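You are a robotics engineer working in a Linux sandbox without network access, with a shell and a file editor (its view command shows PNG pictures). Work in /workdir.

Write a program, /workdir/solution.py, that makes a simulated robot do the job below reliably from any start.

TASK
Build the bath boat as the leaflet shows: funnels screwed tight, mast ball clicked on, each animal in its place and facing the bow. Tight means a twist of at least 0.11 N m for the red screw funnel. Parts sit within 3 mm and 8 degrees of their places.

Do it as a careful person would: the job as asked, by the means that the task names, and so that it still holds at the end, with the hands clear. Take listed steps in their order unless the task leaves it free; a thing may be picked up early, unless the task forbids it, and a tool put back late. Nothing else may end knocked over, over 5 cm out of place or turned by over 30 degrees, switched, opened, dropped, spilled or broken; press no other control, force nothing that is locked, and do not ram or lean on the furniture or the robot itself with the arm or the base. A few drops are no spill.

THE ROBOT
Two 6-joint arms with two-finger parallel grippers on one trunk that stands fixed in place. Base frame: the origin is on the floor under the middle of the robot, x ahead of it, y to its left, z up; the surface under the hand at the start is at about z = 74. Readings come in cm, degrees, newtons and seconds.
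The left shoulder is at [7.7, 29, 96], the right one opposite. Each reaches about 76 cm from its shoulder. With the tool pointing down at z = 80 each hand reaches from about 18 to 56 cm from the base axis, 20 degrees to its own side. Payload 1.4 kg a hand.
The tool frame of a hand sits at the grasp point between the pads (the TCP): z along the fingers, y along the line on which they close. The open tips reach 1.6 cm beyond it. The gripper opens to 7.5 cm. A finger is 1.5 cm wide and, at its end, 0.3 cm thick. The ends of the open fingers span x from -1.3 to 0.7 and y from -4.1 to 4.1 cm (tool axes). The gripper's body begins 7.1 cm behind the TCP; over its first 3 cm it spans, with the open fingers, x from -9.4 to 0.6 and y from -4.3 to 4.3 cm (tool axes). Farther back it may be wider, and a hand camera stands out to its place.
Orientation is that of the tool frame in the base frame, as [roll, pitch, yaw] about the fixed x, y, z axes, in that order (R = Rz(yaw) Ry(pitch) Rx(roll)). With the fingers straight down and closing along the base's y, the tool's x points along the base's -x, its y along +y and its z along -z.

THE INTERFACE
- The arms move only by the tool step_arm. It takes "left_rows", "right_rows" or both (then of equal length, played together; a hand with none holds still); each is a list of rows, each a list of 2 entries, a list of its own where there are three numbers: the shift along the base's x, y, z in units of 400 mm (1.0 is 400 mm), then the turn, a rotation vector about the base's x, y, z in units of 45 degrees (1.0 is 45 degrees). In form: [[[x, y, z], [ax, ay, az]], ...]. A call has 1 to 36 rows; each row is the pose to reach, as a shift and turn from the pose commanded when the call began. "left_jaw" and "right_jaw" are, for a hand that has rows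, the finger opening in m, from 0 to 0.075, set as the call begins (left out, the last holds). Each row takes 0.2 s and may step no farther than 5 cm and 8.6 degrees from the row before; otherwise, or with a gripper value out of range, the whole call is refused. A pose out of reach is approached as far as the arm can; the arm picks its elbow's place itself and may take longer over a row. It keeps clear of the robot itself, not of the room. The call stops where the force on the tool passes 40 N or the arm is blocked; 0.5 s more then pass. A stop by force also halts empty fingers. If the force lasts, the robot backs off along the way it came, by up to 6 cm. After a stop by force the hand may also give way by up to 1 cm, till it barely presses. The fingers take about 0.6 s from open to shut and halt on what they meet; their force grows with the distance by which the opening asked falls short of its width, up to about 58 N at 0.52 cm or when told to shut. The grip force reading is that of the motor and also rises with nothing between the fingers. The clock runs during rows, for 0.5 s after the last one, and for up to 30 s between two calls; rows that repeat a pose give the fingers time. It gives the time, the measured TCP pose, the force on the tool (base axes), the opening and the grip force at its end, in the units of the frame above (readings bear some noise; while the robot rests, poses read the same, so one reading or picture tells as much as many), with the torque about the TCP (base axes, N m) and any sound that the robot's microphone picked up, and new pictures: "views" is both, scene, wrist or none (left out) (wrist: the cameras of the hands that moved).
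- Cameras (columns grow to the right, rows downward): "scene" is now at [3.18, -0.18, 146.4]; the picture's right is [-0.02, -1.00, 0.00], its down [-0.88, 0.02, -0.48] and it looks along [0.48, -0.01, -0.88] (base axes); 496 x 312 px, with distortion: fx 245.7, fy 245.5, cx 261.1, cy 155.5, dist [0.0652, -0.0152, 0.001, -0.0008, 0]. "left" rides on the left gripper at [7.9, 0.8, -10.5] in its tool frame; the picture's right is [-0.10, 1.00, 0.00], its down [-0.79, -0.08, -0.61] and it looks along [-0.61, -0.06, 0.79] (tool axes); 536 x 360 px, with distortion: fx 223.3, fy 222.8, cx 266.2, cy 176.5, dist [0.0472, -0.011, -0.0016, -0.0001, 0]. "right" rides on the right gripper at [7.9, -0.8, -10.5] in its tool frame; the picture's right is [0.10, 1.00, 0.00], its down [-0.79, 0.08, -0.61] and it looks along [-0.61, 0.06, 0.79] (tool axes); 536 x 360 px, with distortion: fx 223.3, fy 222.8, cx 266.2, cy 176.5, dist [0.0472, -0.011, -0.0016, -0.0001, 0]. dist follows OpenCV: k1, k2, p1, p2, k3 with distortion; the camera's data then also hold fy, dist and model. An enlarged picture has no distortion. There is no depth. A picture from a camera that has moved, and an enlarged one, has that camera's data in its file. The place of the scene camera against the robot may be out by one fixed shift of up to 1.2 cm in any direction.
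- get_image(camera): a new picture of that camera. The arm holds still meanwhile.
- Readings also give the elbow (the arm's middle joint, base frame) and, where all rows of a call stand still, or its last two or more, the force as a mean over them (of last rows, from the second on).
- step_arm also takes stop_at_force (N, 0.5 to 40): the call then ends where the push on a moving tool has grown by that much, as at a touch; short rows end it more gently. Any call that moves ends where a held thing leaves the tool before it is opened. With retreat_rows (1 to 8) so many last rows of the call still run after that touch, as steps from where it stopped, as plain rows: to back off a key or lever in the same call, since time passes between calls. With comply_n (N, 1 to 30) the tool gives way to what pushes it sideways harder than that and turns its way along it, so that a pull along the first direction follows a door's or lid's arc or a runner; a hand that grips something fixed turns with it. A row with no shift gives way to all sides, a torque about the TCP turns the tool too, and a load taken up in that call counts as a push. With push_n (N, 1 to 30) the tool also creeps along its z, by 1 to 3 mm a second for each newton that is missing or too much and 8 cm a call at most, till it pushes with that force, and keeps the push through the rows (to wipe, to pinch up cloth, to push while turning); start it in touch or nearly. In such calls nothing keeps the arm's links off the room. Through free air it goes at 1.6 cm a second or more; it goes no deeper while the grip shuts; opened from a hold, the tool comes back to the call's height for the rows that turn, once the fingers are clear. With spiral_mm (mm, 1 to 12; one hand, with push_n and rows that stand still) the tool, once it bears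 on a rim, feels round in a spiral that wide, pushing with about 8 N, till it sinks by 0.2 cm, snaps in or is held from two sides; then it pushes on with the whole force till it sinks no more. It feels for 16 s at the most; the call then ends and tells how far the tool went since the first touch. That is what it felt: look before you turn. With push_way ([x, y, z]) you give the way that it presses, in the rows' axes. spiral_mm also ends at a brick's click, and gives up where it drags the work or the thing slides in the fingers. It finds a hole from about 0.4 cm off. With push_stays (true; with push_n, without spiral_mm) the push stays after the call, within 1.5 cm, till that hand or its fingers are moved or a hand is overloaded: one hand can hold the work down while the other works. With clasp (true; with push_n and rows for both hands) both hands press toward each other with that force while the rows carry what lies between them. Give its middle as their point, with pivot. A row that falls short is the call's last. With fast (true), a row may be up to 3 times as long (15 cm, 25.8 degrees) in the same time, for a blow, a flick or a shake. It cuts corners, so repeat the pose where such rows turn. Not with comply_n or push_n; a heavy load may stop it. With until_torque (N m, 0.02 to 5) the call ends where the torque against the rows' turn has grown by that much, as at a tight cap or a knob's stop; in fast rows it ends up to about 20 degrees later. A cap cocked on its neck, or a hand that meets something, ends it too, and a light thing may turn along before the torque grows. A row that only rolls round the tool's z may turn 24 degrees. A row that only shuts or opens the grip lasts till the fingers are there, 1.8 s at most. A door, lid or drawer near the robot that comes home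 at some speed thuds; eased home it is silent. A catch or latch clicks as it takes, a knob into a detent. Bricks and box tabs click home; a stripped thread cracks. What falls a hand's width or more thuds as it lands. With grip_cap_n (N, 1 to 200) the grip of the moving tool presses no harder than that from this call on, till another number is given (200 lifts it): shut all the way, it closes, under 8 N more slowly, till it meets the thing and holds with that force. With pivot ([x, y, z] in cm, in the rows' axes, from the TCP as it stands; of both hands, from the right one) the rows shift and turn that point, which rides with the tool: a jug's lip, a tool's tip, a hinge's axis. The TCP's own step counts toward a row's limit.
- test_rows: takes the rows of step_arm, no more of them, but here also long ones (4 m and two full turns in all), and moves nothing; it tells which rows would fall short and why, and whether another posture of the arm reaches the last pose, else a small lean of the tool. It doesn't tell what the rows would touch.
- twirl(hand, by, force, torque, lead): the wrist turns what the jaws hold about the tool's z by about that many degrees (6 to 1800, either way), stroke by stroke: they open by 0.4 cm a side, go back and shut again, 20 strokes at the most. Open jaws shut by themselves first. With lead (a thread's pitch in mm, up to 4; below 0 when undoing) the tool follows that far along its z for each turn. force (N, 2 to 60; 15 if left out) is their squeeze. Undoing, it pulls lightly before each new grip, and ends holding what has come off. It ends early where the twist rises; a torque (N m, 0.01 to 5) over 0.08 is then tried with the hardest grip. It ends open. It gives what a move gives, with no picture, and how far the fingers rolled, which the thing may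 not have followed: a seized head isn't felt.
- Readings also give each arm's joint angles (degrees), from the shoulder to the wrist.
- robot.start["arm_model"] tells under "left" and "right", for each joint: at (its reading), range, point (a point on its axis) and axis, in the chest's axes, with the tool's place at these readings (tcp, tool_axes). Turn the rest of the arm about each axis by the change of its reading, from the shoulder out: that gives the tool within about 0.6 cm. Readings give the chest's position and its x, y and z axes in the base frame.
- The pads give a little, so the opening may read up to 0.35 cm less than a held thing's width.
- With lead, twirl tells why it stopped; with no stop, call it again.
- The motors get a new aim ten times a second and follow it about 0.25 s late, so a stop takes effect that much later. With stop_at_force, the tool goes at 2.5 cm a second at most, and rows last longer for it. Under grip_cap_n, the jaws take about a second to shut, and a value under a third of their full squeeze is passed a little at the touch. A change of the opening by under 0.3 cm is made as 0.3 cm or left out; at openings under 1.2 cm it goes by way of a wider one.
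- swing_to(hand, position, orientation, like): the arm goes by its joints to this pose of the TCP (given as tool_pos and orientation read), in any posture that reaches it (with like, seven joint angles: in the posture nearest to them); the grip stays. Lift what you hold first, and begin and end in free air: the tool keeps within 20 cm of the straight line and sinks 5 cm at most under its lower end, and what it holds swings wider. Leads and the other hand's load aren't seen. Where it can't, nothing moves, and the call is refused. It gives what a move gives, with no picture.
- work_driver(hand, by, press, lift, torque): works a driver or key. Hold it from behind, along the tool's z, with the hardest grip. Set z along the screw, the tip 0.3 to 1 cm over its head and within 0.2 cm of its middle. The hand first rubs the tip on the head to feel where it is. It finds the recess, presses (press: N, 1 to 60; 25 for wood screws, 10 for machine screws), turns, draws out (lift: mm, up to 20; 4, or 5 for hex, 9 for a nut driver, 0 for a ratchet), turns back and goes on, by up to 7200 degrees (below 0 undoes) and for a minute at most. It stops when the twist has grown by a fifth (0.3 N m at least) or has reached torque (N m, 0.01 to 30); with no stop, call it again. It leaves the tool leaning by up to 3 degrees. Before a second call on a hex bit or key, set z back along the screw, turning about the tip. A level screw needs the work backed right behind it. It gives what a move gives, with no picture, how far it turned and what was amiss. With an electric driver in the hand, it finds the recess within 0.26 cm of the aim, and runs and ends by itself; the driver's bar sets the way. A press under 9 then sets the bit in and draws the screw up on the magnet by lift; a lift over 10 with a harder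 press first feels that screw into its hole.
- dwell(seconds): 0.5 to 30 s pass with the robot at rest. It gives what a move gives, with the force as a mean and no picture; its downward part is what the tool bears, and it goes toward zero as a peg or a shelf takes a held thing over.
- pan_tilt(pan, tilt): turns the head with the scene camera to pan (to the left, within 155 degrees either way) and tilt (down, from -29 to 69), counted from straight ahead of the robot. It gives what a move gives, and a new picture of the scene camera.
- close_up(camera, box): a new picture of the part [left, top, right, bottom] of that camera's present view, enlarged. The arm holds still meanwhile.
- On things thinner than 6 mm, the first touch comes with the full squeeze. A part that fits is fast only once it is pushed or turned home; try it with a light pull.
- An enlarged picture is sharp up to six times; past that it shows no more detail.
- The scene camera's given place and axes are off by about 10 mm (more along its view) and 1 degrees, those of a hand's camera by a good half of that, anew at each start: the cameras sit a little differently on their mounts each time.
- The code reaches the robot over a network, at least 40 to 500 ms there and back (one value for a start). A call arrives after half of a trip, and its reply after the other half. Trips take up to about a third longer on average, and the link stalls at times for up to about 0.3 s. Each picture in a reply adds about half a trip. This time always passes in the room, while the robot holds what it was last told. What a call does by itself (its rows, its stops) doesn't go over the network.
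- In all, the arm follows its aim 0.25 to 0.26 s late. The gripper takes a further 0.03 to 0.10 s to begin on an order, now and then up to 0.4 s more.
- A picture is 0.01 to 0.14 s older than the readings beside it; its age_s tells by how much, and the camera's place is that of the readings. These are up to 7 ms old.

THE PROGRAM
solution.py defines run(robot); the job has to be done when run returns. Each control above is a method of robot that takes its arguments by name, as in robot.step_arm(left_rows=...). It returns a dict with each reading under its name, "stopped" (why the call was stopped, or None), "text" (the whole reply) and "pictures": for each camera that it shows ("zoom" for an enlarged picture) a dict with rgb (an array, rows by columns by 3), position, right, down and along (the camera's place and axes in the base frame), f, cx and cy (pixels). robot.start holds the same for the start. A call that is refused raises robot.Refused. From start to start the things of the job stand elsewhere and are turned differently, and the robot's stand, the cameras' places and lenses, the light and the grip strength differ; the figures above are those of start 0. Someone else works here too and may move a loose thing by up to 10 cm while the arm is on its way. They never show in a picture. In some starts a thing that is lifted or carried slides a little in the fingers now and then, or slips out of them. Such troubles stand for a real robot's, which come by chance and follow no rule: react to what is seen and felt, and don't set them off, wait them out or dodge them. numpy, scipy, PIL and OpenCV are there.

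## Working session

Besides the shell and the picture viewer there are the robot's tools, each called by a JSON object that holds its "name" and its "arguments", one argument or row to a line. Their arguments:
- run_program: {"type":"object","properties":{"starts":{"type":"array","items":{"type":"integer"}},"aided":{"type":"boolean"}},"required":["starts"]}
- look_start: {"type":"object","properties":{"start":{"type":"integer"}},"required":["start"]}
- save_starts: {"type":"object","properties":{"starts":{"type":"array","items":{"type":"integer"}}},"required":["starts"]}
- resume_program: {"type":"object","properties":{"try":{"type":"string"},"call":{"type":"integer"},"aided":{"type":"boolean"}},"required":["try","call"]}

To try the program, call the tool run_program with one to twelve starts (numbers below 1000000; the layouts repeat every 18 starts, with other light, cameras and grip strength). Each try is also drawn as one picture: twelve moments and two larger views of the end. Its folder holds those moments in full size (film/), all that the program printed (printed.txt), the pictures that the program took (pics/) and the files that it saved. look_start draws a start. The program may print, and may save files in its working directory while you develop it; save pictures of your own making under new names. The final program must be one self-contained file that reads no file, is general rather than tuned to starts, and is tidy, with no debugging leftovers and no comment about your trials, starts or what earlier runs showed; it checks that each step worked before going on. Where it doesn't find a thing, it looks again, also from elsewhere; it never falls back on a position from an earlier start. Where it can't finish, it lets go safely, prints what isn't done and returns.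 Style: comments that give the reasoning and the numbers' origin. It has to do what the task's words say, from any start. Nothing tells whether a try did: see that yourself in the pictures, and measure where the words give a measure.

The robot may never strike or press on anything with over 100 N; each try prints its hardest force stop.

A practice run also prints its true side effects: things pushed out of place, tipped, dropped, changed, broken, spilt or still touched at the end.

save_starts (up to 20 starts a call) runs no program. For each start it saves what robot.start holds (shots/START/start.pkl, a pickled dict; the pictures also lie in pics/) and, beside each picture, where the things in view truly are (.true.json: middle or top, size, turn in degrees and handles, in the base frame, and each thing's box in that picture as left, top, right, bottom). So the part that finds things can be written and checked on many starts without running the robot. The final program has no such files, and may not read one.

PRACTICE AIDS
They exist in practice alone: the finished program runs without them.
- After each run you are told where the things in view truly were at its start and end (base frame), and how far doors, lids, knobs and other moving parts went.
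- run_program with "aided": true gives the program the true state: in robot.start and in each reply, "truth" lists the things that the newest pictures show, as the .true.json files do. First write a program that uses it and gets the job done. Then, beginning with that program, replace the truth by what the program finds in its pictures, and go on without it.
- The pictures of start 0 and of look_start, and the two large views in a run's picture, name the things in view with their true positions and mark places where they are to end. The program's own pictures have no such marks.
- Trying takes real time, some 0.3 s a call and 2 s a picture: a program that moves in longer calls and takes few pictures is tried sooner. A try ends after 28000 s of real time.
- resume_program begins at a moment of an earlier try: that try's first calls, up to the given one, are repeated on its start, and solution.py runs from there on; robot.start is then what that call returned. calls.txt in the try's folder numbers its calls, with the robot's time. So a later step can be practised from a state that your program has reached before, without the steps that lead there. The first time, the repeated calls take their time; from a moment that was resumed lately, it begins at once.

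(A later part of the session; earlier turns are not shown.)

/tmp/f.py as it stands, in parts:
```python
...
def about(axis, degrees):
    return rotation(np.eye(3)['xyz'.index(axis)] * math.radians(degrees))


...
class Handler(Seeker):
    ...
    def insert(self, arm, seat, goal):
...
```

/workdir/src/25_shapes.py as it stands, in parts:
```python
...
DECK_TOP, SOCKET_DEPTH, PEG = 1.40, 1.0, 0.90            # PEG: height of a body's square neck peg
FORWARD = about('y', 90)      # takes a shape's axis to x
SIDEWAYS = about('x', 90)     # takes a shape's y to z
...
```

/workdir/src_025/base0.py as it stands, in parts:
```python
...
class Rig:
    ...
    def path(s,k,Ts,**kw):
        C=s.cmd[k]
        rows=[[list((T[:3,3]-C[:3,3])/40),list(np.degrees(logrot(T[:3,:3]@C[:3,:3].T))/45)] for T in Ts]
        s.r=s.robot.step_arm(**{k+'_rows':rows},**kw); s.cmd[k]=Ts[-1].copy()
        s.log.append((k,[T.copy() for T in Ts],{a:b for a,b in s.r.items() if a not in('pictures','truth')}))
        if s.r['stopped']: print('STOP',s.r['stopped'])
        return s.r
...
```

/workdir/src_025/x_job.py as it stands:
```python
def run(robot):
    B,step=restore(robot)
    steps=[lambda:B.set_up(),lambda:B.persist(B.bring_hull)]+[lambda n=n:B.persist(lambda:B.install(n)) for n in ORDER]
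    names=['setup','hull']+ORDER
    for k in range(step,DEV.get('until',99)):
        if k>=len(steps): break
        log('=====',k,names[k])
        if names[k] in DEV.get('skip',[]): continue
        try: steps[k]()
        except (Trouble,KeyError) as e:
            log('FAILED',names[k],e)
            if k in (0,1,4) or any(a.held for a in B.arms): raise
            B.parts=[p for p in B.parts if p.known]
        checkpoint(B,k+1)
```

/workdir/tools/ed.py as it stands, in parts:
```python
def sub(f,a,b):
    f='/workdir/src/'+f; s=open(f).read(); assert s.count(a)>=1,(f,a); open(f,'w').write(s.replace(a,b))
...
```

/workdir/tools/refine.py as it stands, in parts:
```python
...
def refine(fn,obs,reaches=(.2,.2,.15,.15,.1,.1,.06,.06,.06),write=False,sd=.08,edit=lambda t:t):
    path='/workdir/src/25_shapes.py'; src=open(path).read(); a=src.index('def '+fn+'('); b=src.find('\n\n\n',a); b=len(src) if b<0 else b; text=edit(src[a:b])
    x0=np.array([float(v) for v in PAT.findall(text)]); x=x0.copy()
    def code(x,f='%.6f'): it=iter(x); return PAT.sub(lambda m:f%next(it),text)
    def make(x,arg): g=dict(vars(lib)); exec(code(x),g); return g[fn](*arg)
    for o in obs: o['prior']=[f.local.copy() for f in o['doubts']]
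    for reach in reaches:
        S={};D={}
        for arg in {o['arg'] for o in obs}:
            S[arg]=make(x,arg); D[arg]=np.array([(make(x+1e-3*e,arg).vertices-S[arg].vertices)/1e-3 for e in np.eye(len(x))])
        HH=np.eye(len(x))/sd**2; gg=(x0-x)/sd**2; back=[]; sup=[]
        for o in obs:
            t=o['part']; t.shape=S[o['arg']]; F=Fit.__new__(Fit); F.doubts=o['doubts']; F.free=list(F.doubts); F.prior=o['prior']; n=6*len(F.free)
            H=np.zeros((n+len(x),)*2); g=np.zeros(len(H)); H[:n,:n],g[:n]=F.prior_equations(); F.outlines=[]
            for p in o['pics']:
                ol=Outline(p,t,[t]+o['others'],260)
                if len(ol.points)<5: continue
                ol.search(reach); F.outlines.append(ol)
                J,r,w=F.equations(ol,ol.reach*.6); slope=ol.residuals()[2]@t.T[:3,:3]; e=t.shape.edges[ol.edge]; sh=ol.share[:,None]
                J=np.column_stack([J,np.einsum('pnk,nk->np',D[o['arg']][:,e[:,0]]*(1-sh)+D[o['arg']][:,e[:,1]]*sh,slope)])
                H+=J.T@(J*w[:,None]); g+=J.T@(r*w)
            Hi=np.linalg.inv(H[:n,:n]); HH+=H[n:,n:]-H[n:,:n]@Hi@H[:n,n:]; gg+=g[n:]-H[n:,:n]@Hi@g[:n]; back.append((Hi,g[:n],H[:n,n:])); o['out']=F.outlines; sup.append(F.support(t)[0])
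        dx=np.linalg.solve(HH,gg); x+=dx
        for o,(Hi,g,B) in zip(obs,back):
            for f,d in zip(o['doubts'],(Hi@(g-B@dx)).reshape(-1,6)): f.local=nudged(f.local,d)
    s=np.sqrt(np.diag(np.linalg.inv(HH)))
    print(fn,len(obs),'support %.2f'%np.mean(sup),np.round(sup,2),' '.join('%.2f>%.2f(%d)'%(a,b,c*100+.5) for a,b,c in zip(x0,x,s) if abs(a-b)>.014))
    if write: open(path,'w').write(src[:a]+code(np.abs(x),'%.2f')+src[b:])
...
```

```bash
cd /workdir/tools && cat ed.py replay.py t50.py; sed -n 1,140p ../src/40_vision.py
```

```text
def sub(f,a,b):
    f='/workdir/src/'+f; s=open(f).read(); assert s.count(a)>=1,(f,a); open(f,'w').write(s.replace(a,b))
def cut(f,a,b,new):
    f='/workdir/src/'+f; s=open(f).read(); i=s.index(a); k=s.index(b,i) if b else len(s); open(f,'w').write(s[:i]+new+s[k:])
# offline replay of one vision step from snaps.pkl:  B,args,kw=bench(run,snap)
import os; os.environ['OFFLINE']='1'
from lib import *
import lib
from picmap import picmap
QUIET=[False]
class Fake:
    def __init__(s,d,start,n): s.m=picmap(d); s.start=start; s.n=n; s.t=0
    def pic(s,key):
        s.n+=1; f=s.m[s.n]; data=json.load(open(f+'.json')); data['rgb']=cv2.imread(f+'.png')[...,::-1]; return {'pictures':{key:data}}
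    def get_image(s,camera): return s.pic(camera)
    def close_up(s,camera,box): return s.pic('zoom')
def snaps(d):
    out=[]
    with open(d+'/snaps.pkl','rb') as f:
        while True:
            try: out.append(pickle.load(f))
            except EOFError: return out
CACHE={}
def bench(d,st):
    if d not in CACHE:
        ck=pickle.load(open(sorted(glob.glob(d+'/ck*.pkl'))[0],'rb')); r=Fake(d,ck['start'],0); B=Builder(r); B.head=Eye(r,'scene',Frame(ck['headT']),ck['head']); B.all=list(B.parts); CACHE[d]=B
    B=CACHE[d]; B.robot.n=st['n']; lib.ROBOT[0]=B.robot; st=pickle.loads(pickle.dumps(st))
    B.parts=[]
    for s in st['parts']: B.parts.append(next(p for p in B.all if p.name==s['name'] and p not in B.parts))
    fr=lambda f:None if f is None else B.parts[f[1]] if f[0]=='part' else B.arms[f[1]].hand
    B.__dict__.update(st['B']); B.head.frame.local=st['headT']; B.observer=None if st.get('observer') is None else B.arms[st['observer']]
    for a,s in zip(B.arms,st['arms']): a.camera.local=s.pop('camera'); a.held=fr(s.pop('held')); a.__dict__.update(s); a.update_frames()
    for p,s in zip(B.parts,st['parts']): p.parent=fr(s.pop('parent')); p.support=fr(s.pop('support',None)); p.__dict__.update(s)
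    args=[B.arms[x[1]] if x[0]=='arm' else B.parts[x[1]] if x[0]=='part' else Seat(None if x[1] is None else B.parts[x[1]],*x[2:]) if x[0]=='seat' else x[1] for x in st['args']]
    return B,args,st['kw']
def name_of(st):
    for x in st['args']:
        if x[0]=='part': return st['parts'][x[1]]['name']
    if st['args']:
        h=st['arms'][st['args'][0][1]]['held']; return h and st['parts'][h[1]]['name']
src=open('/workdir/src/dev.py').read()
exec(src[src.index('ROBOT=[None]'):src.index('def check(b)')],vars(lib)); lib.LOG[0]=sys.stdout
os.makedirs('/workdir/off',exist_ok=True); os.chdir('/workdir/off')
def quiet(): lib.LOG[0]=open(os.devnull,'w'); lib.overlay=lambda *a:None
from replay import *
d='/workdir/runs/037_start69'
for st in snaps(d):
    if 1085<=st['n']<=1100:
        B,args,kw=bench(d,st)
        print(st['n'],st['what'],[(np.degrees(a.q).round(),lib.P(a.hand.T),a.opening,a.bias.round(2)) for a in B.arms[:1]])
print({k:v for k,v in picmap(d).items() if 1080<k<1106}.values().__repr__().replace(d,''))
# --------------------------------------------------------------------------
# Fitting shapes to pictures
# --------------------------------------------------------------------------

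def spread(shift=0.0, turn=0.0):
    """Covariance of a pose from standard deviations (cm, degrees), one or three of each."""
    sd = np.concatenate([np.broadcast_to(shift, 3), np.radians(np.broadcast_to(turn, 3))])
    return np.diag(np.maximum(sd, 1e-5) ** 2)


def about_point(doubt, lever):
    """A doubt given about a point, as that of a frame whose origin lies lever from the point."""
    M = np.eye(6)
    M[:3, 3:] = np.cross(np.eye(3), lever).T
    return M @ doubt @ M.T


class Frame:
    """A pose relative to a parent; a thing is a frame that has a shape."""

    def __init__(self, local, parent=None, shape=None):
        self.local, self.parent, self.shape = local.copy(), parent, shape

    @property
    def T(self):
        return self.local if self.parent is None else self.parent.T @ self.local

    def lineage(self):
        return [self] + ([] if self.parent is None else self.parent.lineage())


def colour_features(rgb):
    """Log brightness and two chroma axes (red-green, yellow-blue) that ignore the lighting."""
    r, g, b = rgb[..., 0], rgb[..., 1], rgb[..., 2]
    grey = (r + g + b) / 3 + 8
    return np.stack([0.6 * np.log(grey), (r - g) / grey * 0.71, (r + g - 2 * b) / grey * 0.41], -1)


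PAINT_FEATURES = colour_features(np.array(list(PAINTS.values()), np.float32))


def paint_match(features, paint):
    """0 to 1: how well the chroma suits the paint. Gloss and shade change the saturation
    much more than the hue, so the saturation is judged more loosely."""
    wanted = PAINT_FEATURES[paint][..., 1:]
    strength = np.linalg.norm(wanted, axis=-1)
    way = unit(wanted)
    along = features[..., 1] * way[..., 0] + features[..., 2] * way[..., 1]
    across = features[..., 1] * way[..., 1] - features[..., 2] * way[..., 0]
    off = np.where(strength < 0.01, np.hypot(features[..., 1], features[..., 2]), across)
    loose = np.where(paint == PAINT['stripes'], 0.6, 0.07 + 0.33 * strength)
    return np.exp(-0.5 * (((along - strength) / loose) ** 2 + (off / (0.07 + 0.08 * strength)) ** 2))


class Picture:
    """An undistorted, colour-balanced picture whose camera rides on a frame."""

    def __init__(self, data, frame, balance):
        rgb = data['rgb'].astype(np.float32)
        self.f, self.centre = float(data['f']), np.array([data['cx'], data['cy']], float)
        if data.get('dist') is not None:
            ideal = np.array([[self.f, 0, data['cx']], [0, self.f, data['cy']], [0, 0, 1]])
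            real = ideal.copy()
            real[1, 1] = data.get('fy', self.f)
            maps = cv2.initUndistortRectifyMap(real, np.array(data['dist'], float), None, ideal,
                                               rgb.shape[1::-1], cv2.CV_32FC1)
            rgb = cv2.remap(rgb, *maps, cv2.INTER_CUBIC, borderMode=cv2.BORDER_REPLICATE)
        self.rgb = cv2.GaussianBlur(np.clip(rgb, 0, 255) * balance.astype(np.float32), (0, 0), 0.7)
        self.size = np.array(rgb.shape[1::-1])
        self.frame = frame

    def pixels(self, points):
        """Pixels of points given in the camera's axes."""
        return points[..., :2] / np.maximum(points[..., 2:], 0.5) * self.f + self.centre

    def project(self, points):
        return self.pixels(apply(inverse(self.frame.T), points))

    def ray(self, pixel):
        """The point at a depth of 1 behind a pixel, in the camera's axes."""
        return np.concatenate([(pixel - self.centre) / self.f, np.ones(np.shape(pixel)[:-1] + (1,))], -1)

    def on_plane(self, pixel, z):
        T = self.frame.T
        way = self.ray(pixel) @ T[:3, :3].T
        return T[:3, 3] + way * (z - T[2, 3]) / np.minimum(way[..., 2:], -1e-3)

    def colours(self, pixels):
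        pixels = pixels.astype(np.float32)
        return cv2.remap(self.rgb, pixels[..., 0], pixels[..., 1], cv2.INTER_LINEAR,
                         borderMode=cv2.BORDER_REPLICATE)


def camera_pose(data):
    u, _, v = np.linalg.svd(np.column_stack([data['right'], data['down'], data['along']]))
    return pose(data['position'], u @ v)


def colour_balance(rgb):
    """Channel gains that make the many nearly grey pixels (table, walls) truly grey."""
    pixels = rgb[::3, ::3].reshape(-1, 3).astype(float)
    pixels = pixels[(pixels.mean(1) > 50) & (np.ptp(pixels, axis=1) < 0.3 * pixels.mean(1))]
    return 1 / np.median(pixels / pixels.mean(1, keepdims=True), 0) if len(pixels) else np.ones(3)


def cast(picture, things, pixels):
    """All the front faces that cover these pixels: pixel index, depth, paint, thing index."""
    view = inverse(picture.frame.T)
    hits = [(np.zeros(0, int), np.zeros(0), np.zeros(0, int), np.zeros(0, int))]
    low, high = pixels.min(0), pixels.max(0)
    for number, thing in enumerate(things):
        V = apply(view @ thing.T, thing.shape.vertices)
        P = picture.pixels(V)
        if np.any(P.min(0) > high) or np.any(P.max(0) < low):
            continue
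        corners, depth = P[thing.shape.triangles], V[thing.shape.triangles, 2]
        u, v = corners[:, 1] - corners[:, 0], corners[:, 2] - corners[:, 0]
        area = u[:, 0] * v[:, 1] - u[:, 1] * v[:, 0]
        a, b = corners.min(1), corners.max(1)
        front = np.flatnonzero((area < -1e-6) & (depth.min(1) > 1) & (a < high).all(1) & (b > low).all(1))
        near = np.flatnonzero((pixels > P.min(0)).all(1) & (pixels < P.max(0)).all(1))
        x, y = pixels[near, :1], pixels[near, 1:]
        i, k = np.nonzero((x >= a[front, 0]) & (x <= b[front, 0]) & (y >= a[front, 1]) & (y <= b[front, 1]))
        i, k = near[i], front[k]
        d = pixels[i] - corners[k, 0]
        s = (d[:, 0] * v[k, 1] - d[:, 1] * v[k, 0]) / area[k]
        t = (u[k, 0] * d[:, 1] - u[k, 1] * d[:, 0]) / area[k]
        inside = (s >= 0) & (t >= 0) & (s + t <= 1)
        i, k, s, t = i[inside], k[inside], s[inside], t[inside]
        z = 1 / ((1 - s - t) / depth[k, 0] + s / depth[k, 1] + t / depth[k, 2])
        hits.append((i, z, thing.shape.face_paint[k], np.full(len(i), number)))
    return [np.concatenate(column) for column in zip(*hits)]


def nearest_paint(count, index, depth, paint):
    result = np.full(count, PAINT['table'])
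    order = np.argsort(-depth)
    result[index[order]] = paint[order]
    return result
```

```bash
cd /workdir && cat src/45_arm.py; cat src/dev.py src/x_job.py
```

```text
# --------------------------------------------------------------------------
# One arm: where its hand truly is, and how to move it against its friction
# --------------------------------------------------------------------------

class Trouble(Exception):
    """A move didn't go as planned; the step it belongs to looks again and starts over."""


class Failure(Exception):
    """A step can't be done, and trying again won't help."""


class Stopped(Trouble):
    """The robot ended a call early."""


SETBACKS = (Trouble, ValueError)   # a fit that is left without data raises ValueError


class Arm:
    # A sliding joint trails its command by this much (measured in slow back-and-forth moves).
    BAND = np.radians([0.3, 0.58, 0.4, 0.48, 0.53, 0.45])
    # Ways to back up with shoulder, elbow and wrist so that each turns far enough to slide.
    BACKINGS = np.radians(list(itertools.product(np.arange(-3, -0.9, 0.1), np.arange(-3, -0.5, 0.15),
                                                 np.arange(0.8, 5, 0.15))))
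    # Sag and friction make a stroke miss by no more than this (cm, rad); beyond it the hand has met something.
    MOST_BIAS = np.array([0.4, 0.4, 0.7, 0.02, 0.02, 0.02])
    # The joints' stiffness in N m per rad, from how far they give under a push.
    STIFFNESS = np.array([80.0, 80, 80, 10, 10, 10])
    USUAL_GRAVITY = np.array([0, 8, 5.5, 0.2, 0, 0])
    # What calibration finds: six joint offsets, the sag of shoulder and elbow per N m, and the
    # shift (cm) and tilt of the arm's foot. Their usual values, and how far they may be off.
    USUAL_ERRORS = np.radians([0] * 6 + [0.05, 0.05] + [0] * 5)
    ERROR_SPREAD = np.concatenate([np.radians([0.5, 0.5, 0.5, 3, 3, 3, 0.03, 0.04]), (1.2, 0.5, 0.4), (0.01, 0.01)])

    def __init__(self, robot, side):
        start = robot.start
        self.robot, self.side, self.sign = robot, side, 1 if side == 'left' else -1
        self.linkage = Linkage(start['arm_model'][side], np.array(start['chest position']))
        self.errors = self.USUAL_ERRORS.copy()
        self.drift = np.zeros(6)      # what the last look added to the hand's pose, good nearby
        self.drift_at = np.zeros(3)
        self.bias = np.zeros(6)       # added to commands: shift in base axes, turn in tool axes
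        self.free_bias = np.zeros(6)  # the same without a load
        self.hand = Frame(np.eye(4), shape=hand_shape())
        self.fingers = [Frame(np.eye(4), self.hand, shape=finger_shape(s)) for s in (1, -1)]
        self.forearm = Frame(np.eye(4), shape=Shape().prism(circle(4.5, n=8), -3, 28, 'any'))
        self.trail = collections.deque(maxlen=80)   # the latest commands
        self.cornered = False         # the robot has held the arm back from itself
        self.shunned = []             # postures in which the present step has gone wrong
        self.fumbles = 0              # how often the held part has failed to find its place
        self.held = self.load_doubt = self.load_support = self.load_width = self.taken_at = None
        self.take_readings(start)
        self.aim, self.target = self.linkage.forward(self.q), self.q.copy()
        self.nominal_mount = inverse(self.aim) @ camera_pose(start['pictures'][side])
        self.camera = Frame(self.nominal_mount, self.hand)

    # ---- the hand's true pose ----

    def error_terms(self, q):
        """How the offsets and the sag tell on the six joints."""
        load = self.linkage.gravity(q) - self.USUAL_GRAVITY
        return np.column_stack([np.eye(6), np.diag(load)[:, 1:3]])

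    def footing(self):
        base = self.linkage.base
        return pose(base + self.errors[8:11], rotation((*self.errors[11:], 0))) @ pose(-base)

    def modelled(self, q):
        return self.footing() @ self.linkage.forward(q + self.error_terms(q) @ self.errors[:8])

    def jacobian(self, q, point=None):
        """The linkage's, for the true arm and a true point."""
        return self.linkage.jacobian(q + self.errors[:6], point if point is None else point - self.errors[8:11])

    def error_jacobian(self, q, point):
        """How each calibrated error moves a point that rides with the hand."""
        tilts = np.vstack([np.cross(np.eye(3)[:2], point - self.linkage.base).T, np.eye(3)[:, :2]])
        return np.column_stack([self.jacobian(q, point) @ self.error_terms(q), np.eye(6)[:, :3], tilts])

    def posture(self, T):
        """Joint readings at which the hand truly is at T."""
        near = length(T[:3, 3] - self.drift_at) < 14
        q = self.linkage.backward(inverse(self.footing()) @ (nudged(T, -self.drift) if near else T))
        return q - self.error_terms(q) @ self.errors[:8]

    def postures(self, poses):
        """The same for many poses, without the small terms."""
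        return self.linkage.backward(inverse(self.footing()) @ poses) - self.errors[:6]

    def take_readings(self, reply):
        roll, pitch, yaw = reply[self.side + '_orientation']
        self.q = self.linkage.backward(
            pose(reply[self.side + '_tool_pos'], about('z', yaw) @ about('y', pitch) @ about('x', roll)))
        self.opening = reply[self.side + '_grip_width']
        self.twist = reply[self.side + '_wrist_torque'][2]
        self.update_frames()

    def update_frames(self):
        T = self.modelled(self.q)
        if length(T[:3, 3] - self.drift_at) > 14:
            self.drift = np.zeros(6)
        self.hand.local = nudged(T, self.drift)
        for finger, side in zip(self.fingers, (1, -1)):
            finger.local = pose((0, side * self.opening / 2, 0))
        elbow = self.linkage.joints(self.q)[1]
        self.forearm.local = pose(elbow, turns(2, self.q[0]) @ turns(1, self.q[1] + self.q[2]))

    def keep_drift(self):
        """Remember where a fit has put the hand."""
        drift = difference(self.hand.local, self.modelled(self.q))
        if length(drift - self.drift) > 1e-6:
            self.drift, self.drift_at = drift, self.hand.local[:3, 3].copy()

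    # ---- motion ----

    def send(self, commands, **options):
        """Play joint commands, one a row."""
        poses = [self.aim]
        self.trail.extend(commands)
        for T in self.linkage.forward(np.array(commands)):
            q = self.linkage.backward(pose(T[:3, 3] + self.bias[:3], T[:3, :3] @ rotation(self.bias[3:])))
            T = self.linkage.forward(np.clip(q, Linkage.LOW - 0.05, Linkage.HIGH + 0.05))
            last, d = poses[-1], difference(T, poses[-1])
            n = int(max(length(d[:3]) / 4.8, math.degrees(length(d[3:])) / 8.3)) + 1   # a row's limits
            poses += [between(last, T, (k + 1) / n) for k in range(n)]
        poses = poses[1:]
        while poses:
            moves = [difference(T, self.aim) for T in poses[:36]]
            moves = list(itertools.takewhile(lambda d: length(d[3:]) < 2.8, moves))
            rows = [[list(d[:3] / 40), list(np.degrees(d[3:]) / 45)] for d in moves]
            try:
                reply = self.robot.step_arm(**{self.side + '_rows': rows}, **options)
            except self.robot.Refused as refusal:
                self.settle()
                raise Trouble(f'a move was refused ({refusal})')
            self.aim, poses = poses[len(rows) - 1], poses[len(rows):]
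            self.take_readings(reply)
            self.cornered = any('out of reach' in key for key in reply)
            if reply['stopped'] or self.cornered:
                self.aim = self.linkage.forward(self.q)   # after a stop, the robot's own aim is about there
                self.settle()
                raise Stopped(f"the {self.side} arm stopped short ({reply['stopped'] or 'out of reach'})")
        return reply

    def back_off(self):
        """3 cm back along the last rows. At the edge of what the robot allows, any other way may fall short too."""
        way = np.array(self.trail)
        gaps = np.linalg.norm(self.linkage.forward(way)[:, :3, 3] - self.aim[:3, 3], axis=1)
        clear = np.flatnonzero(gaps[:gaps.argmin()] > 3)
        self.shunned.append(way[-1])
        if len(clear):
            self.follow([way[clear[-1]]] * 2)

    def bearing(self, force):
        """What the joints' commands need on top for the TCP to bear straight down with that
        force (N). Simply aiming below the work would also push it sideways."""
        return -force / 100 * self.jacobian(self.q)[2] / self.STIFFNESS

    def follow(self, postures, force=0.0, **options):
        """Go through postures, each joint led by its friction band while it has to move."""
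        postures = np.array(postures)
        steps = np.diff(np.vstack([self.target, postures]), axis=0)
        moving = np.abs(steps).sum(0) > math.radians(0.2)
        reply = self.send(postures + np.sign(steps) * moving * self.BAND + self.bearing(force), **options)
        self.target = postures[-1]
        return reply

    def travel(self, corners, pace=3.0, **options):
        """Go by the joints through these postures, easing in and out, at pace cm a row at most."""
        corners = np.array([self.target] + list(corners))
        places = self.linkage.forward(corners)[:, :3, 3]
        spans = np.maximum(np.linalg.norm(np.diff(places, axis=0), axis=1) / pace,
                           np.degrees(np.abs(np.diff(corners, axis=0))).max(1) / (2 * pace)) + 1e-6
        marks = np.concatenate([[0], np.cumsum(spans)])
        t = np.arange(1, int(marks[-1]) + 5)
        speed = np.minimum(1, np.minimum(t, t[::-1]) / 4)
        at = np.cumsum(speed) / speed.sum() * marks[-1]
        self.follow(np.column_stack([np.interp(at, marks, column) for column in corners.T]), **options)

    def slide(self, T, pace=0.6, **options):
        """A straight line to the true pose T, at pace cm a row."""
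        A, B = self.linkage.forward(self.target), self.linkage.forward(self.posture(T))
        d = difference(B, A)
        n = int(max(length(d[:3]), math.degrees(length(d[3:])) / 4) / pace) + 2
        self.follow([self.linkage.backward(between(A, B, (k + 1) / n)) for k in range(n)], **options)

    def stroke(self, T, rise=1.2, free=True, tip=None):
        """Arrive exactly. From rest the joints break loose by half a degree at a time, but a
        short brisk stroke in which every joint slides ends within about 0.4 mm each time. So
        the hand backs up by rise and comes down again, while azimuth and wrist move against
        each other so that the tip keeps to its line. In free air the miss is learnt."""
        q = self.posture(T)
        J = turns(2, -q[0]) @ self.jacobian(q, tip)[:3]   # outward, sideways and upward
        out, _, up = J[:, 1:4] @ self.BACKINGS.T
        back = np.radians([0.45, 0, 0, 0, 0, 1])
        back[1:4] = self.BACKINGS[np.argmin((out / 0.05) ** 2 + ((up - rise) / 0.15) ** 2
                                            + (self.BACKINGS.sum(1) / 0.03) ** 2)]
        back[4] = np.clip(-(J[1] @ back) / J[1, 4], -0.03, 0.03)
        lead = np.sign(back) * self.BAND
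        top = q + back
        self.send([(self.target + top) / 2 + lead, top + lead, top + lead]
                  + [q + back * share - lead for share in (0.8, 0.6, 0.4, 0.2, 0)])
        self.target = q
        miss = difference(self.linkage.forward(q), self.linkage.forward(self.q))
        trace('stroke', self, miss, np.degrees(self.q - q).round(1), np.degrees(back).round(1))
        if free:
            gain = np.where(np.abs(miss) > [0.15] * 3 + [0.01] * 3, 0.9, 0.5)
            miss *= gain
            self.bias = np.clip(self.bias + np.concatenate([miss[:3], miss[3:] @ self.hand.T[:3, :3]]),
                                -self.MOST_BIAS, self.MOST_BIAS)

    def bear(self, forces):
        """Bears down where the hand stands, with one force a row."""
        return self.send([self.target + self.bearing(force) for force in forces])

    def settle(self):
        """Take the place where the arm stands as its target, so that it no longer presses."""
        self.target = self.q.copy()

    def set_jaws(self, opening, rows=4, **options):
        """Open or shut (cm) without moving; the joints' commands go to the middle of their bands."""
        options[self.side + '_jaw'] = float(np.clip(opening, 0, 7.5)) / 100
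        return self.send([self.target] * rows, **options)
# ---- development hooks (not part of the final program) ----
import sys, os, pickle, json, time
sys.path.insert(0,'/workdir/tools')
np.set_printoptions(precision=2,suppress=True,linewidth=200)
DEV=json.load(open('/workdir/dev.json')) if os.path.exists('/workdir/dev.json') else {}
class Counted:
    def __init__(s,robot): s.robot=robot; s.start=robot.start; s.n=0; s.last=robot.start; s.t=0
    def __getattr__(s,name):
        if name.startswith('__'): raise AttributeError(name)
        f=getattr(s.robot,name)
        if not callable(f) or isinstance(f,type): return f
        def call(**k):
            r=f(**k); s.n+=1; s.t=r.get('t',s.t)
            if 'left_tool_pos' in r: s.last=r
            text=r.get('text','')
            for line in text.split('\n'):
                if any(w in line.lower() for w in('sound','heard','click','thud','crack','reach')): log('  REPLY',line[:200])
            if r.get('stopped'): log('  STOPPED',r['stopped'])
            return r
        return call
ROBOT=[None]; LOG=[None]
def log(*a): print('%4d %4.0f'%(ROBOT[0].n,ROBOT[0].t),*a,file=LOG[0],flush=True)
def overlay(fit,name):
    ims=[]
    for pic in dict.fromkeys(o.picture for o in fit.outlines):
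        im=(255*(np.clip(pic.rgb,0,255)/255)**.7).astype(np.uint8)
        for o in fit.outlines:
            if o.picture is not pic: continue
            px=pic.project(apply(o.thing.T,o.points)); ok=(abs(o.residuals()[0])<2.5*o.tolerance())&(o.weight>.2)
            for (u,v),k in zip(px+.5,ok): u,v=int(u),int(v); im[max(v-1,0):max(v+1,0),max(u-1,0):max(u+1,0)]=(0,255,0) if k else (255,0,255)
        ims.append(np.pad(im,((0,max(0,360-im.shape[0])),(0,0),(0,0))))
    os.makedirs('fits',exist_ok=True)
    if ims: cv2.imwrite('fits/%04d_%s.jpg'%(ROBOT[0].n,name.replace(' ','_')),np.hstack(ims)[...,::-1],[1,92])
def P(T): return '%s y%.1f l%.1f'%(T[:3,3],yaw_of(T),lean_of(T))
def D(d): return '%s %s'%(d[:3],np.degrees(d[3:]).round(1))
def trace(what,*a):
    if what=='survey':
        c,parts,plan=a; log('survey',[(n,T[:2,3].round(1)) for m,n,T,_ in c if len(c)<6 and m>.3],'; '.join('%s %.2f'%(p.name,m) for p in parts for m,n,T,_ in c if T is p.local and m<.7),'MISSING',[p.name for p in parts if not p.known])
    elif what=='=====':
        if getattr(CUR[0],'at',None)!=a[0]: CUR[0].at=a[0]; checkpoint(CUR[0],a[0]); log(what,*a)
        if a[0]>=DEV.get('until',99): raise Failure('until')
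    elif what=='mount': arm,fit,m,s=a; log('mount',arm.side,D(difference(m.local,arm.nominal_mount)),'%.2f'%s); overlay(fit,'mount%.2f'%s)
    elif what=='landmark': arm,fit,l,s,c=a; s<.6 and c>100 and (log('landmark',arm.side,l.name,'%.2f %d'%(s,c)),overlay(fit,l.name))
    elif what=='attempt': overlay(a[3],'attempt%.2f'%a[1]) if a[1]<.65 else 0; a[1]<.65 and log(what,a[0].name,'%.2f'%a[1],D(a[2]))
    elif what=='boat': a[0]<.65 and (log('boat %.2f %d'%a[:2]),overlay(a[2],'boat'))
    elif what=='stroke': pass
    elif what=='see boat': len(a[0])>1 and log(what,np.round(a[0],2))
    elif what=='TROUBLE' and isinstance(a[0],ValueError):
        import traceback; log('TROUBLE ValueError',traceback.format_exc())
    elif what=='share': (a[1]<.6*a[2] or a[1]<.3) and log('share',a[0].name,'%.2f was %.2f'%a[1:])
    elif what=='adjust': a[0].misses=a[1]
    elif what=='head': b,fit,T=a; log('adjust',np.array(b.misses).round(1),*[x.errors*([57.3]*8+[1]*3+[57.3]*2) for x in b.arms]); log('head',D(difference(b.head.frame.T,T)),'%.2f %.2f'%(fit.support(b.deck)[0],fit.support(b.hull)[0])); overlay(fit,'head'); check(b)
    else:
        out=[]
        for x in a:
            if isinstance(x,Fit): overlay(x,what)
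            elif isinstance(x,Part): out.append(x.name)
            elif isinstance(x,Arm): out.append(x.side)
            elif isinstance(x,np.ndarray) and x.shape==(4,4): out.append(P(x))
            elif isinstance(x,np.ndarray) and x.shape==(6,) and abs(x[3:]).max()<.6 and not (x==x.round(1)).all(): out.append(D(x))
            elif isinstance(x,(float,np.floating)): out.append('%.2f'%x)
            else: out.append(str(x))
        log(what,*out)
def check(b):
    n=int(os.getcwd().split('start')[-1].split('_')[0])
    if n>17: return
    NAMES={'blue boat hull':'hull','steel ballast bar':'ballast','red paddle wheel':'wheel','cream boat deck':'deck','white boat cabin':'cabin','green cabin roof':'roof','brown boat mast':'mast','striped lifebuoy':'buoy','yellow pennant':'pennant','red screw funnel':'funnel','red mast ball':'ball'}
    OFFS={'hull':-2.25,'pennant':-1.35,'fox head':.5,'giraffe head':.4,'lion head':.15}; out=[]
    for t in json.load(open(f'/workdir/shots/{n}/pics/000_scene.true.json'))['things']:
        k=NAMES.get(t['name'],t['name']); T=upright(*t['centre'][:2],74,t['yaw'])@pose((-OFFS.get(k,0),0,0))
        e=sorted([p.T[:2,3]-T[:2,3] for p in b.parts if p.name==k and p.known],key=length)
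        if e: out.append('%s %s'%(k,(e[0]*10).round().astype(int)))
    log('check mm',' '.join(out))
def state(B,step=0):
    fr=lambda f:None if f is None else ('part',B.parts.index(f)) if f in B.parts else ('hand',[a.hand for a in B.arms].index(f))
    st=dict(step=step,n=ROBOT[0].n,start=B.start0,head=B.head_data,headT=B.head.frame.local,
      observer=B.observer and B.arms.index(B.observer),B={k:v for k,v in B.__dict__.items() if isinstance(v,(np.ndarray,float,int,np.floating)) or k=='first_seen'},
      arms=[{**{k:v for k,v in a.__dict__.items() if isinstance(v,(np.ndarray,float,np.floating,int))},'camera':a.camera.local,'held':fr(a.held)} for a in B.arms],
      parts=[{**{k:v for k,v in p.__dict__.items() if k not in('kind','shape','parent','support')},'parent':fr(p.parent),'support':fr(p.support)} for p in B.parts])
    return st
def checkpoint(B,step): pickle.dump(state(B,step),open('ck%02d.pkl'%step,'wb')); log('CHECKPOINT',step,'call',ROBOT[0].n)
SNAPS=[]
def snapped(name):
    f=getattr(Builder,name)
    def g(B,*a,**k):
        if SNAPS is not None and hasattr(B,'head_data'):
            st=state(B); st.pop('start'); st.pop('head'); st['what']=name; st['kw']=k
            st['args']=[('arm',B.arms.index(x)) if isinstance(x,Arm) else ('part',B.parts.index(x)) if isinstance(x,Part) else ('seat',None if x.support is None else B.parts.index(x.support),x.local,x.entry,x.point,x.fall) if isinstance(x,Seat) else ('val',x) for x in a]
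            with open('snaps.pkl','ab') as out: pickle.dump(st,out)
        return f(B,*a,**k)
    setattr(Builder,name,g)
if 'OFFLINE' not in os.environ:
    for _n in('refind','measure','confirm','check_load','check_table','check_boat','locate'): snapped(_n)
def restore(robot):
    r=robot.robot
    if r.start['t']<0.5:
        B=Builder(robot); B.start0=dict(r.start); orig=robot.robot.pan_tilt
        class Tap:
            def __getattr__(s,n):
                if n!='pan_tilt': return getattr(r,n)
                def f(**k): x=orig(**k); B.head_data=x['pictures']['scene']; return x
                return f
        robot.robot=Tap(); return B,0
    st=pickle.load(open('/workdir/'+DEV['resume'],'rb')); robot.start=st['start']; robot.n=st['n']; B=Builder(robot); B.start0=st['start']; B.head_data=st['head']
    fr=lambda f:None if f is None else B.parts[f[1]] if f[0]=='part' else B.arms[f[1]].hand
    B.__dict__.update(st['B']); B.head=Eye(robot,'scene',Frame(st['headT']),st['head'])
    for a,s in zip(B.arms,st['arms']): a.camera.local=s.pop('camera'); a.held=fr(s.pop('held')); a.__dict__.update(s); a.update_frames()
    for p,s in zip(B.parts,st['parts']): p.parent=fr(s.pop('parent')); p.support=fr(s.pop('support',None)); p.__dict__.update(s)
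    return B,st['step']
_run=run
def run(robot):
    ROBOT[0]=Counted(robot); LOG[0]=open('log.txt','w'); t=time.time()
    try: _run(ROBOT[0])
    except Exception:
        import traceback; log(traceback.format_exc()); print(traceback.format_exc().strip().split("\n")[-1][:150])
    log('end, real %.0f s'%(time.time()-t))
CUR=[None]
_awk=awkwardness; OFF=[np.eye(4)]
def awkwardness(s): return _awk(OFF[0]@s)
def exercise(B,n):
    if n in DEV.get('tow',[]):
        back=B.bring_boat_back; todo=[3,5,7,10,14,19]
        def f():
            if len(ORDER)+1-len(B.to_do()) in todo:
                todo.pop(0); B.site=upright(38,3,74,-102) if len(todo)%2 else upright(34,-3,74,-90); OFF[0]=upright(34,-3,74,-90)@inverse(B.site); log('EXERCISE tow')
            back()
        B.bring_boat_back=f
    if n in DEV.get('trim',[]):
        seat=B.seat
        def g(p):
            s=seat(p)
            if p.name=='pennant' and not p.done: s.local=s.local@upright(0,0,0,(12,-25)[n%2])
            return s
        B.seat=g
    if n in DEV.get('rescrew',[]):
        fh=B.funnel_height; cnt=[0]
        def h(*a):
            cnt[0]+=1; r=fh(*a)
            return (r[0],0.0) if cnt[0] in ((2,3,4,23,24,25) if n%2 else (10,11,12,17,18,19)) else r
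        B.funnel_height=h
def run(robot):
    B,step=restore(robot); CUR[0]=B
    ORDER[:]=[n for n in ORDER if n not in DEV.get('skip',[])]
    exercise(B,int(os.getcwd().split('start')[-1].split('_')[0]))
    if step: B.set_up=lambda:None
    else: log('=====',0,'setup')
    try:
        B.build(); log('BUILT'); print('BUILT')
    except (Failure,Trouble) as e:
        log('FAILED',e); print('FAILED',B.to_do()[:1],e)
        if 'until' not in str(e): B.give_up()
```

```bash
cd /workdir/tools && cat > /tmp/e1.py <<'E'
import sys; sys.path.insert(0,'/workdir/tools')
from ed import *
sub('25_shapes.py',"FORWARD = about('y', 90) ","AXLE = np.array([0, 0, 2.11])                            # the wheel's middle\nFORWARD = about('y', 90) ")
E
python /tmp/e1.py; sed -n 5,14p ../src/25_shapes.py; cat t51.py; grep -n "come down" ../runs/037_start69/log.txt | awk '{print $1,$2,$5,$6,$7,$8,$9,$10}' | tail -30
```

```text
POSTS = (-10.2, -4.8)                                   # x of the hull's two posts
SOCKETS = {'fox': (0.1, 2.8), 'lion': (0.1, -2.8), 'giraffe': (9.7, 0.0)}
FUR = {'fox': 'orange', 'lion': 'tan', 'giraffe': 'yellow'}   # also the colour of its socket
MAST_X = 4.8
DECK_TOP, SOCKET_DEPTH, PEG = 1.40, 1.0, 0.90            # PEG: height of a body's square neck peg
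AXLE = np.array([0, 0, 2.11])                            # the wheel's middle
FORWARD = about('y', 90)      # takes a shape's axis to x
SIDEWAYS = about('x', 90)     # takes a shape's y to z

import glob,re,numpy as np
n=0; rows=[]
for d in sorted(glob.glob('/workdir/runs/03[1-9]_*')):
    try: L=open(d+'/log.txt').read().split('\n')
    except: continue
    seq=[]
    for i,l in enumerate(L):
        if ' come down ' in l: seq.append(np.array(re.search(r'\[([^\]]*)\]',l)[1].split(),float)); name=l.split('come down ')[1].split(' [')[0]
        elif seq:
            n+=1
            if len(seq)>1:
                q=re.search(r'\[([^\]]*)\]$',l); nxt=[x for x in L[i:i+12] if 'TROUBLE' in x]
                print(d[-12:],name,' '.join(str(s).replace('  ',' ') for s in seq),'|',q[1].replace('  ',' ') if q and ' grip ' in l else '', nxt[0][10:70] if nxt else '')
            seq=[]
print(n)
19: 147 down deck [-0.06 -0.08 -0.25] 
23: 159 down hull [ 0.02 -0.02 0.01]
34: 196 down wheel [ 0.03 -0.07 -0.01]
54: 236 down ballast [0.09 0.1 0.22] 
74: 281 down deck [-0.23 0.05 -0.18] 
91: 322 down cabin [ 0. -0.03 -0.28]
108: 362 down roof [ 0.03 -0.12 -0.03]
125: 401 down funnel [ 0.06 -0.03 0.08]
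175: 587 down funnel [ 0.07 -0.15 0.07]
229: 779 down mast [-0.05 -0.01 -0. ]
251: 829 down buoy [0.03 0.04 0.01] 
268: 870 down buoy [0. 0.05 0.11] 
275: 892 down buoy [ 0.08 0.02 -0.02]
292: 933 down pennant [-0.13 -0.03 -0.29] 
293: 934 down pennant [ 0.09 0.04 -0.1
314: 976 down ball [0.19 0.04 0.05] 
344:1024 2151 giraffe body [-0.08 0.06 -0.19] 
361:1064 2236 lion body [ 0.06 0.02 -0.
369:1093 2304 lion body [-0.13 0.05 -0.45] 
370:1094 2307 lion body [ 0.28 -0.09 0.39]
371:1095 2310 lion body [-0.43 0.1 -0.59] 
```

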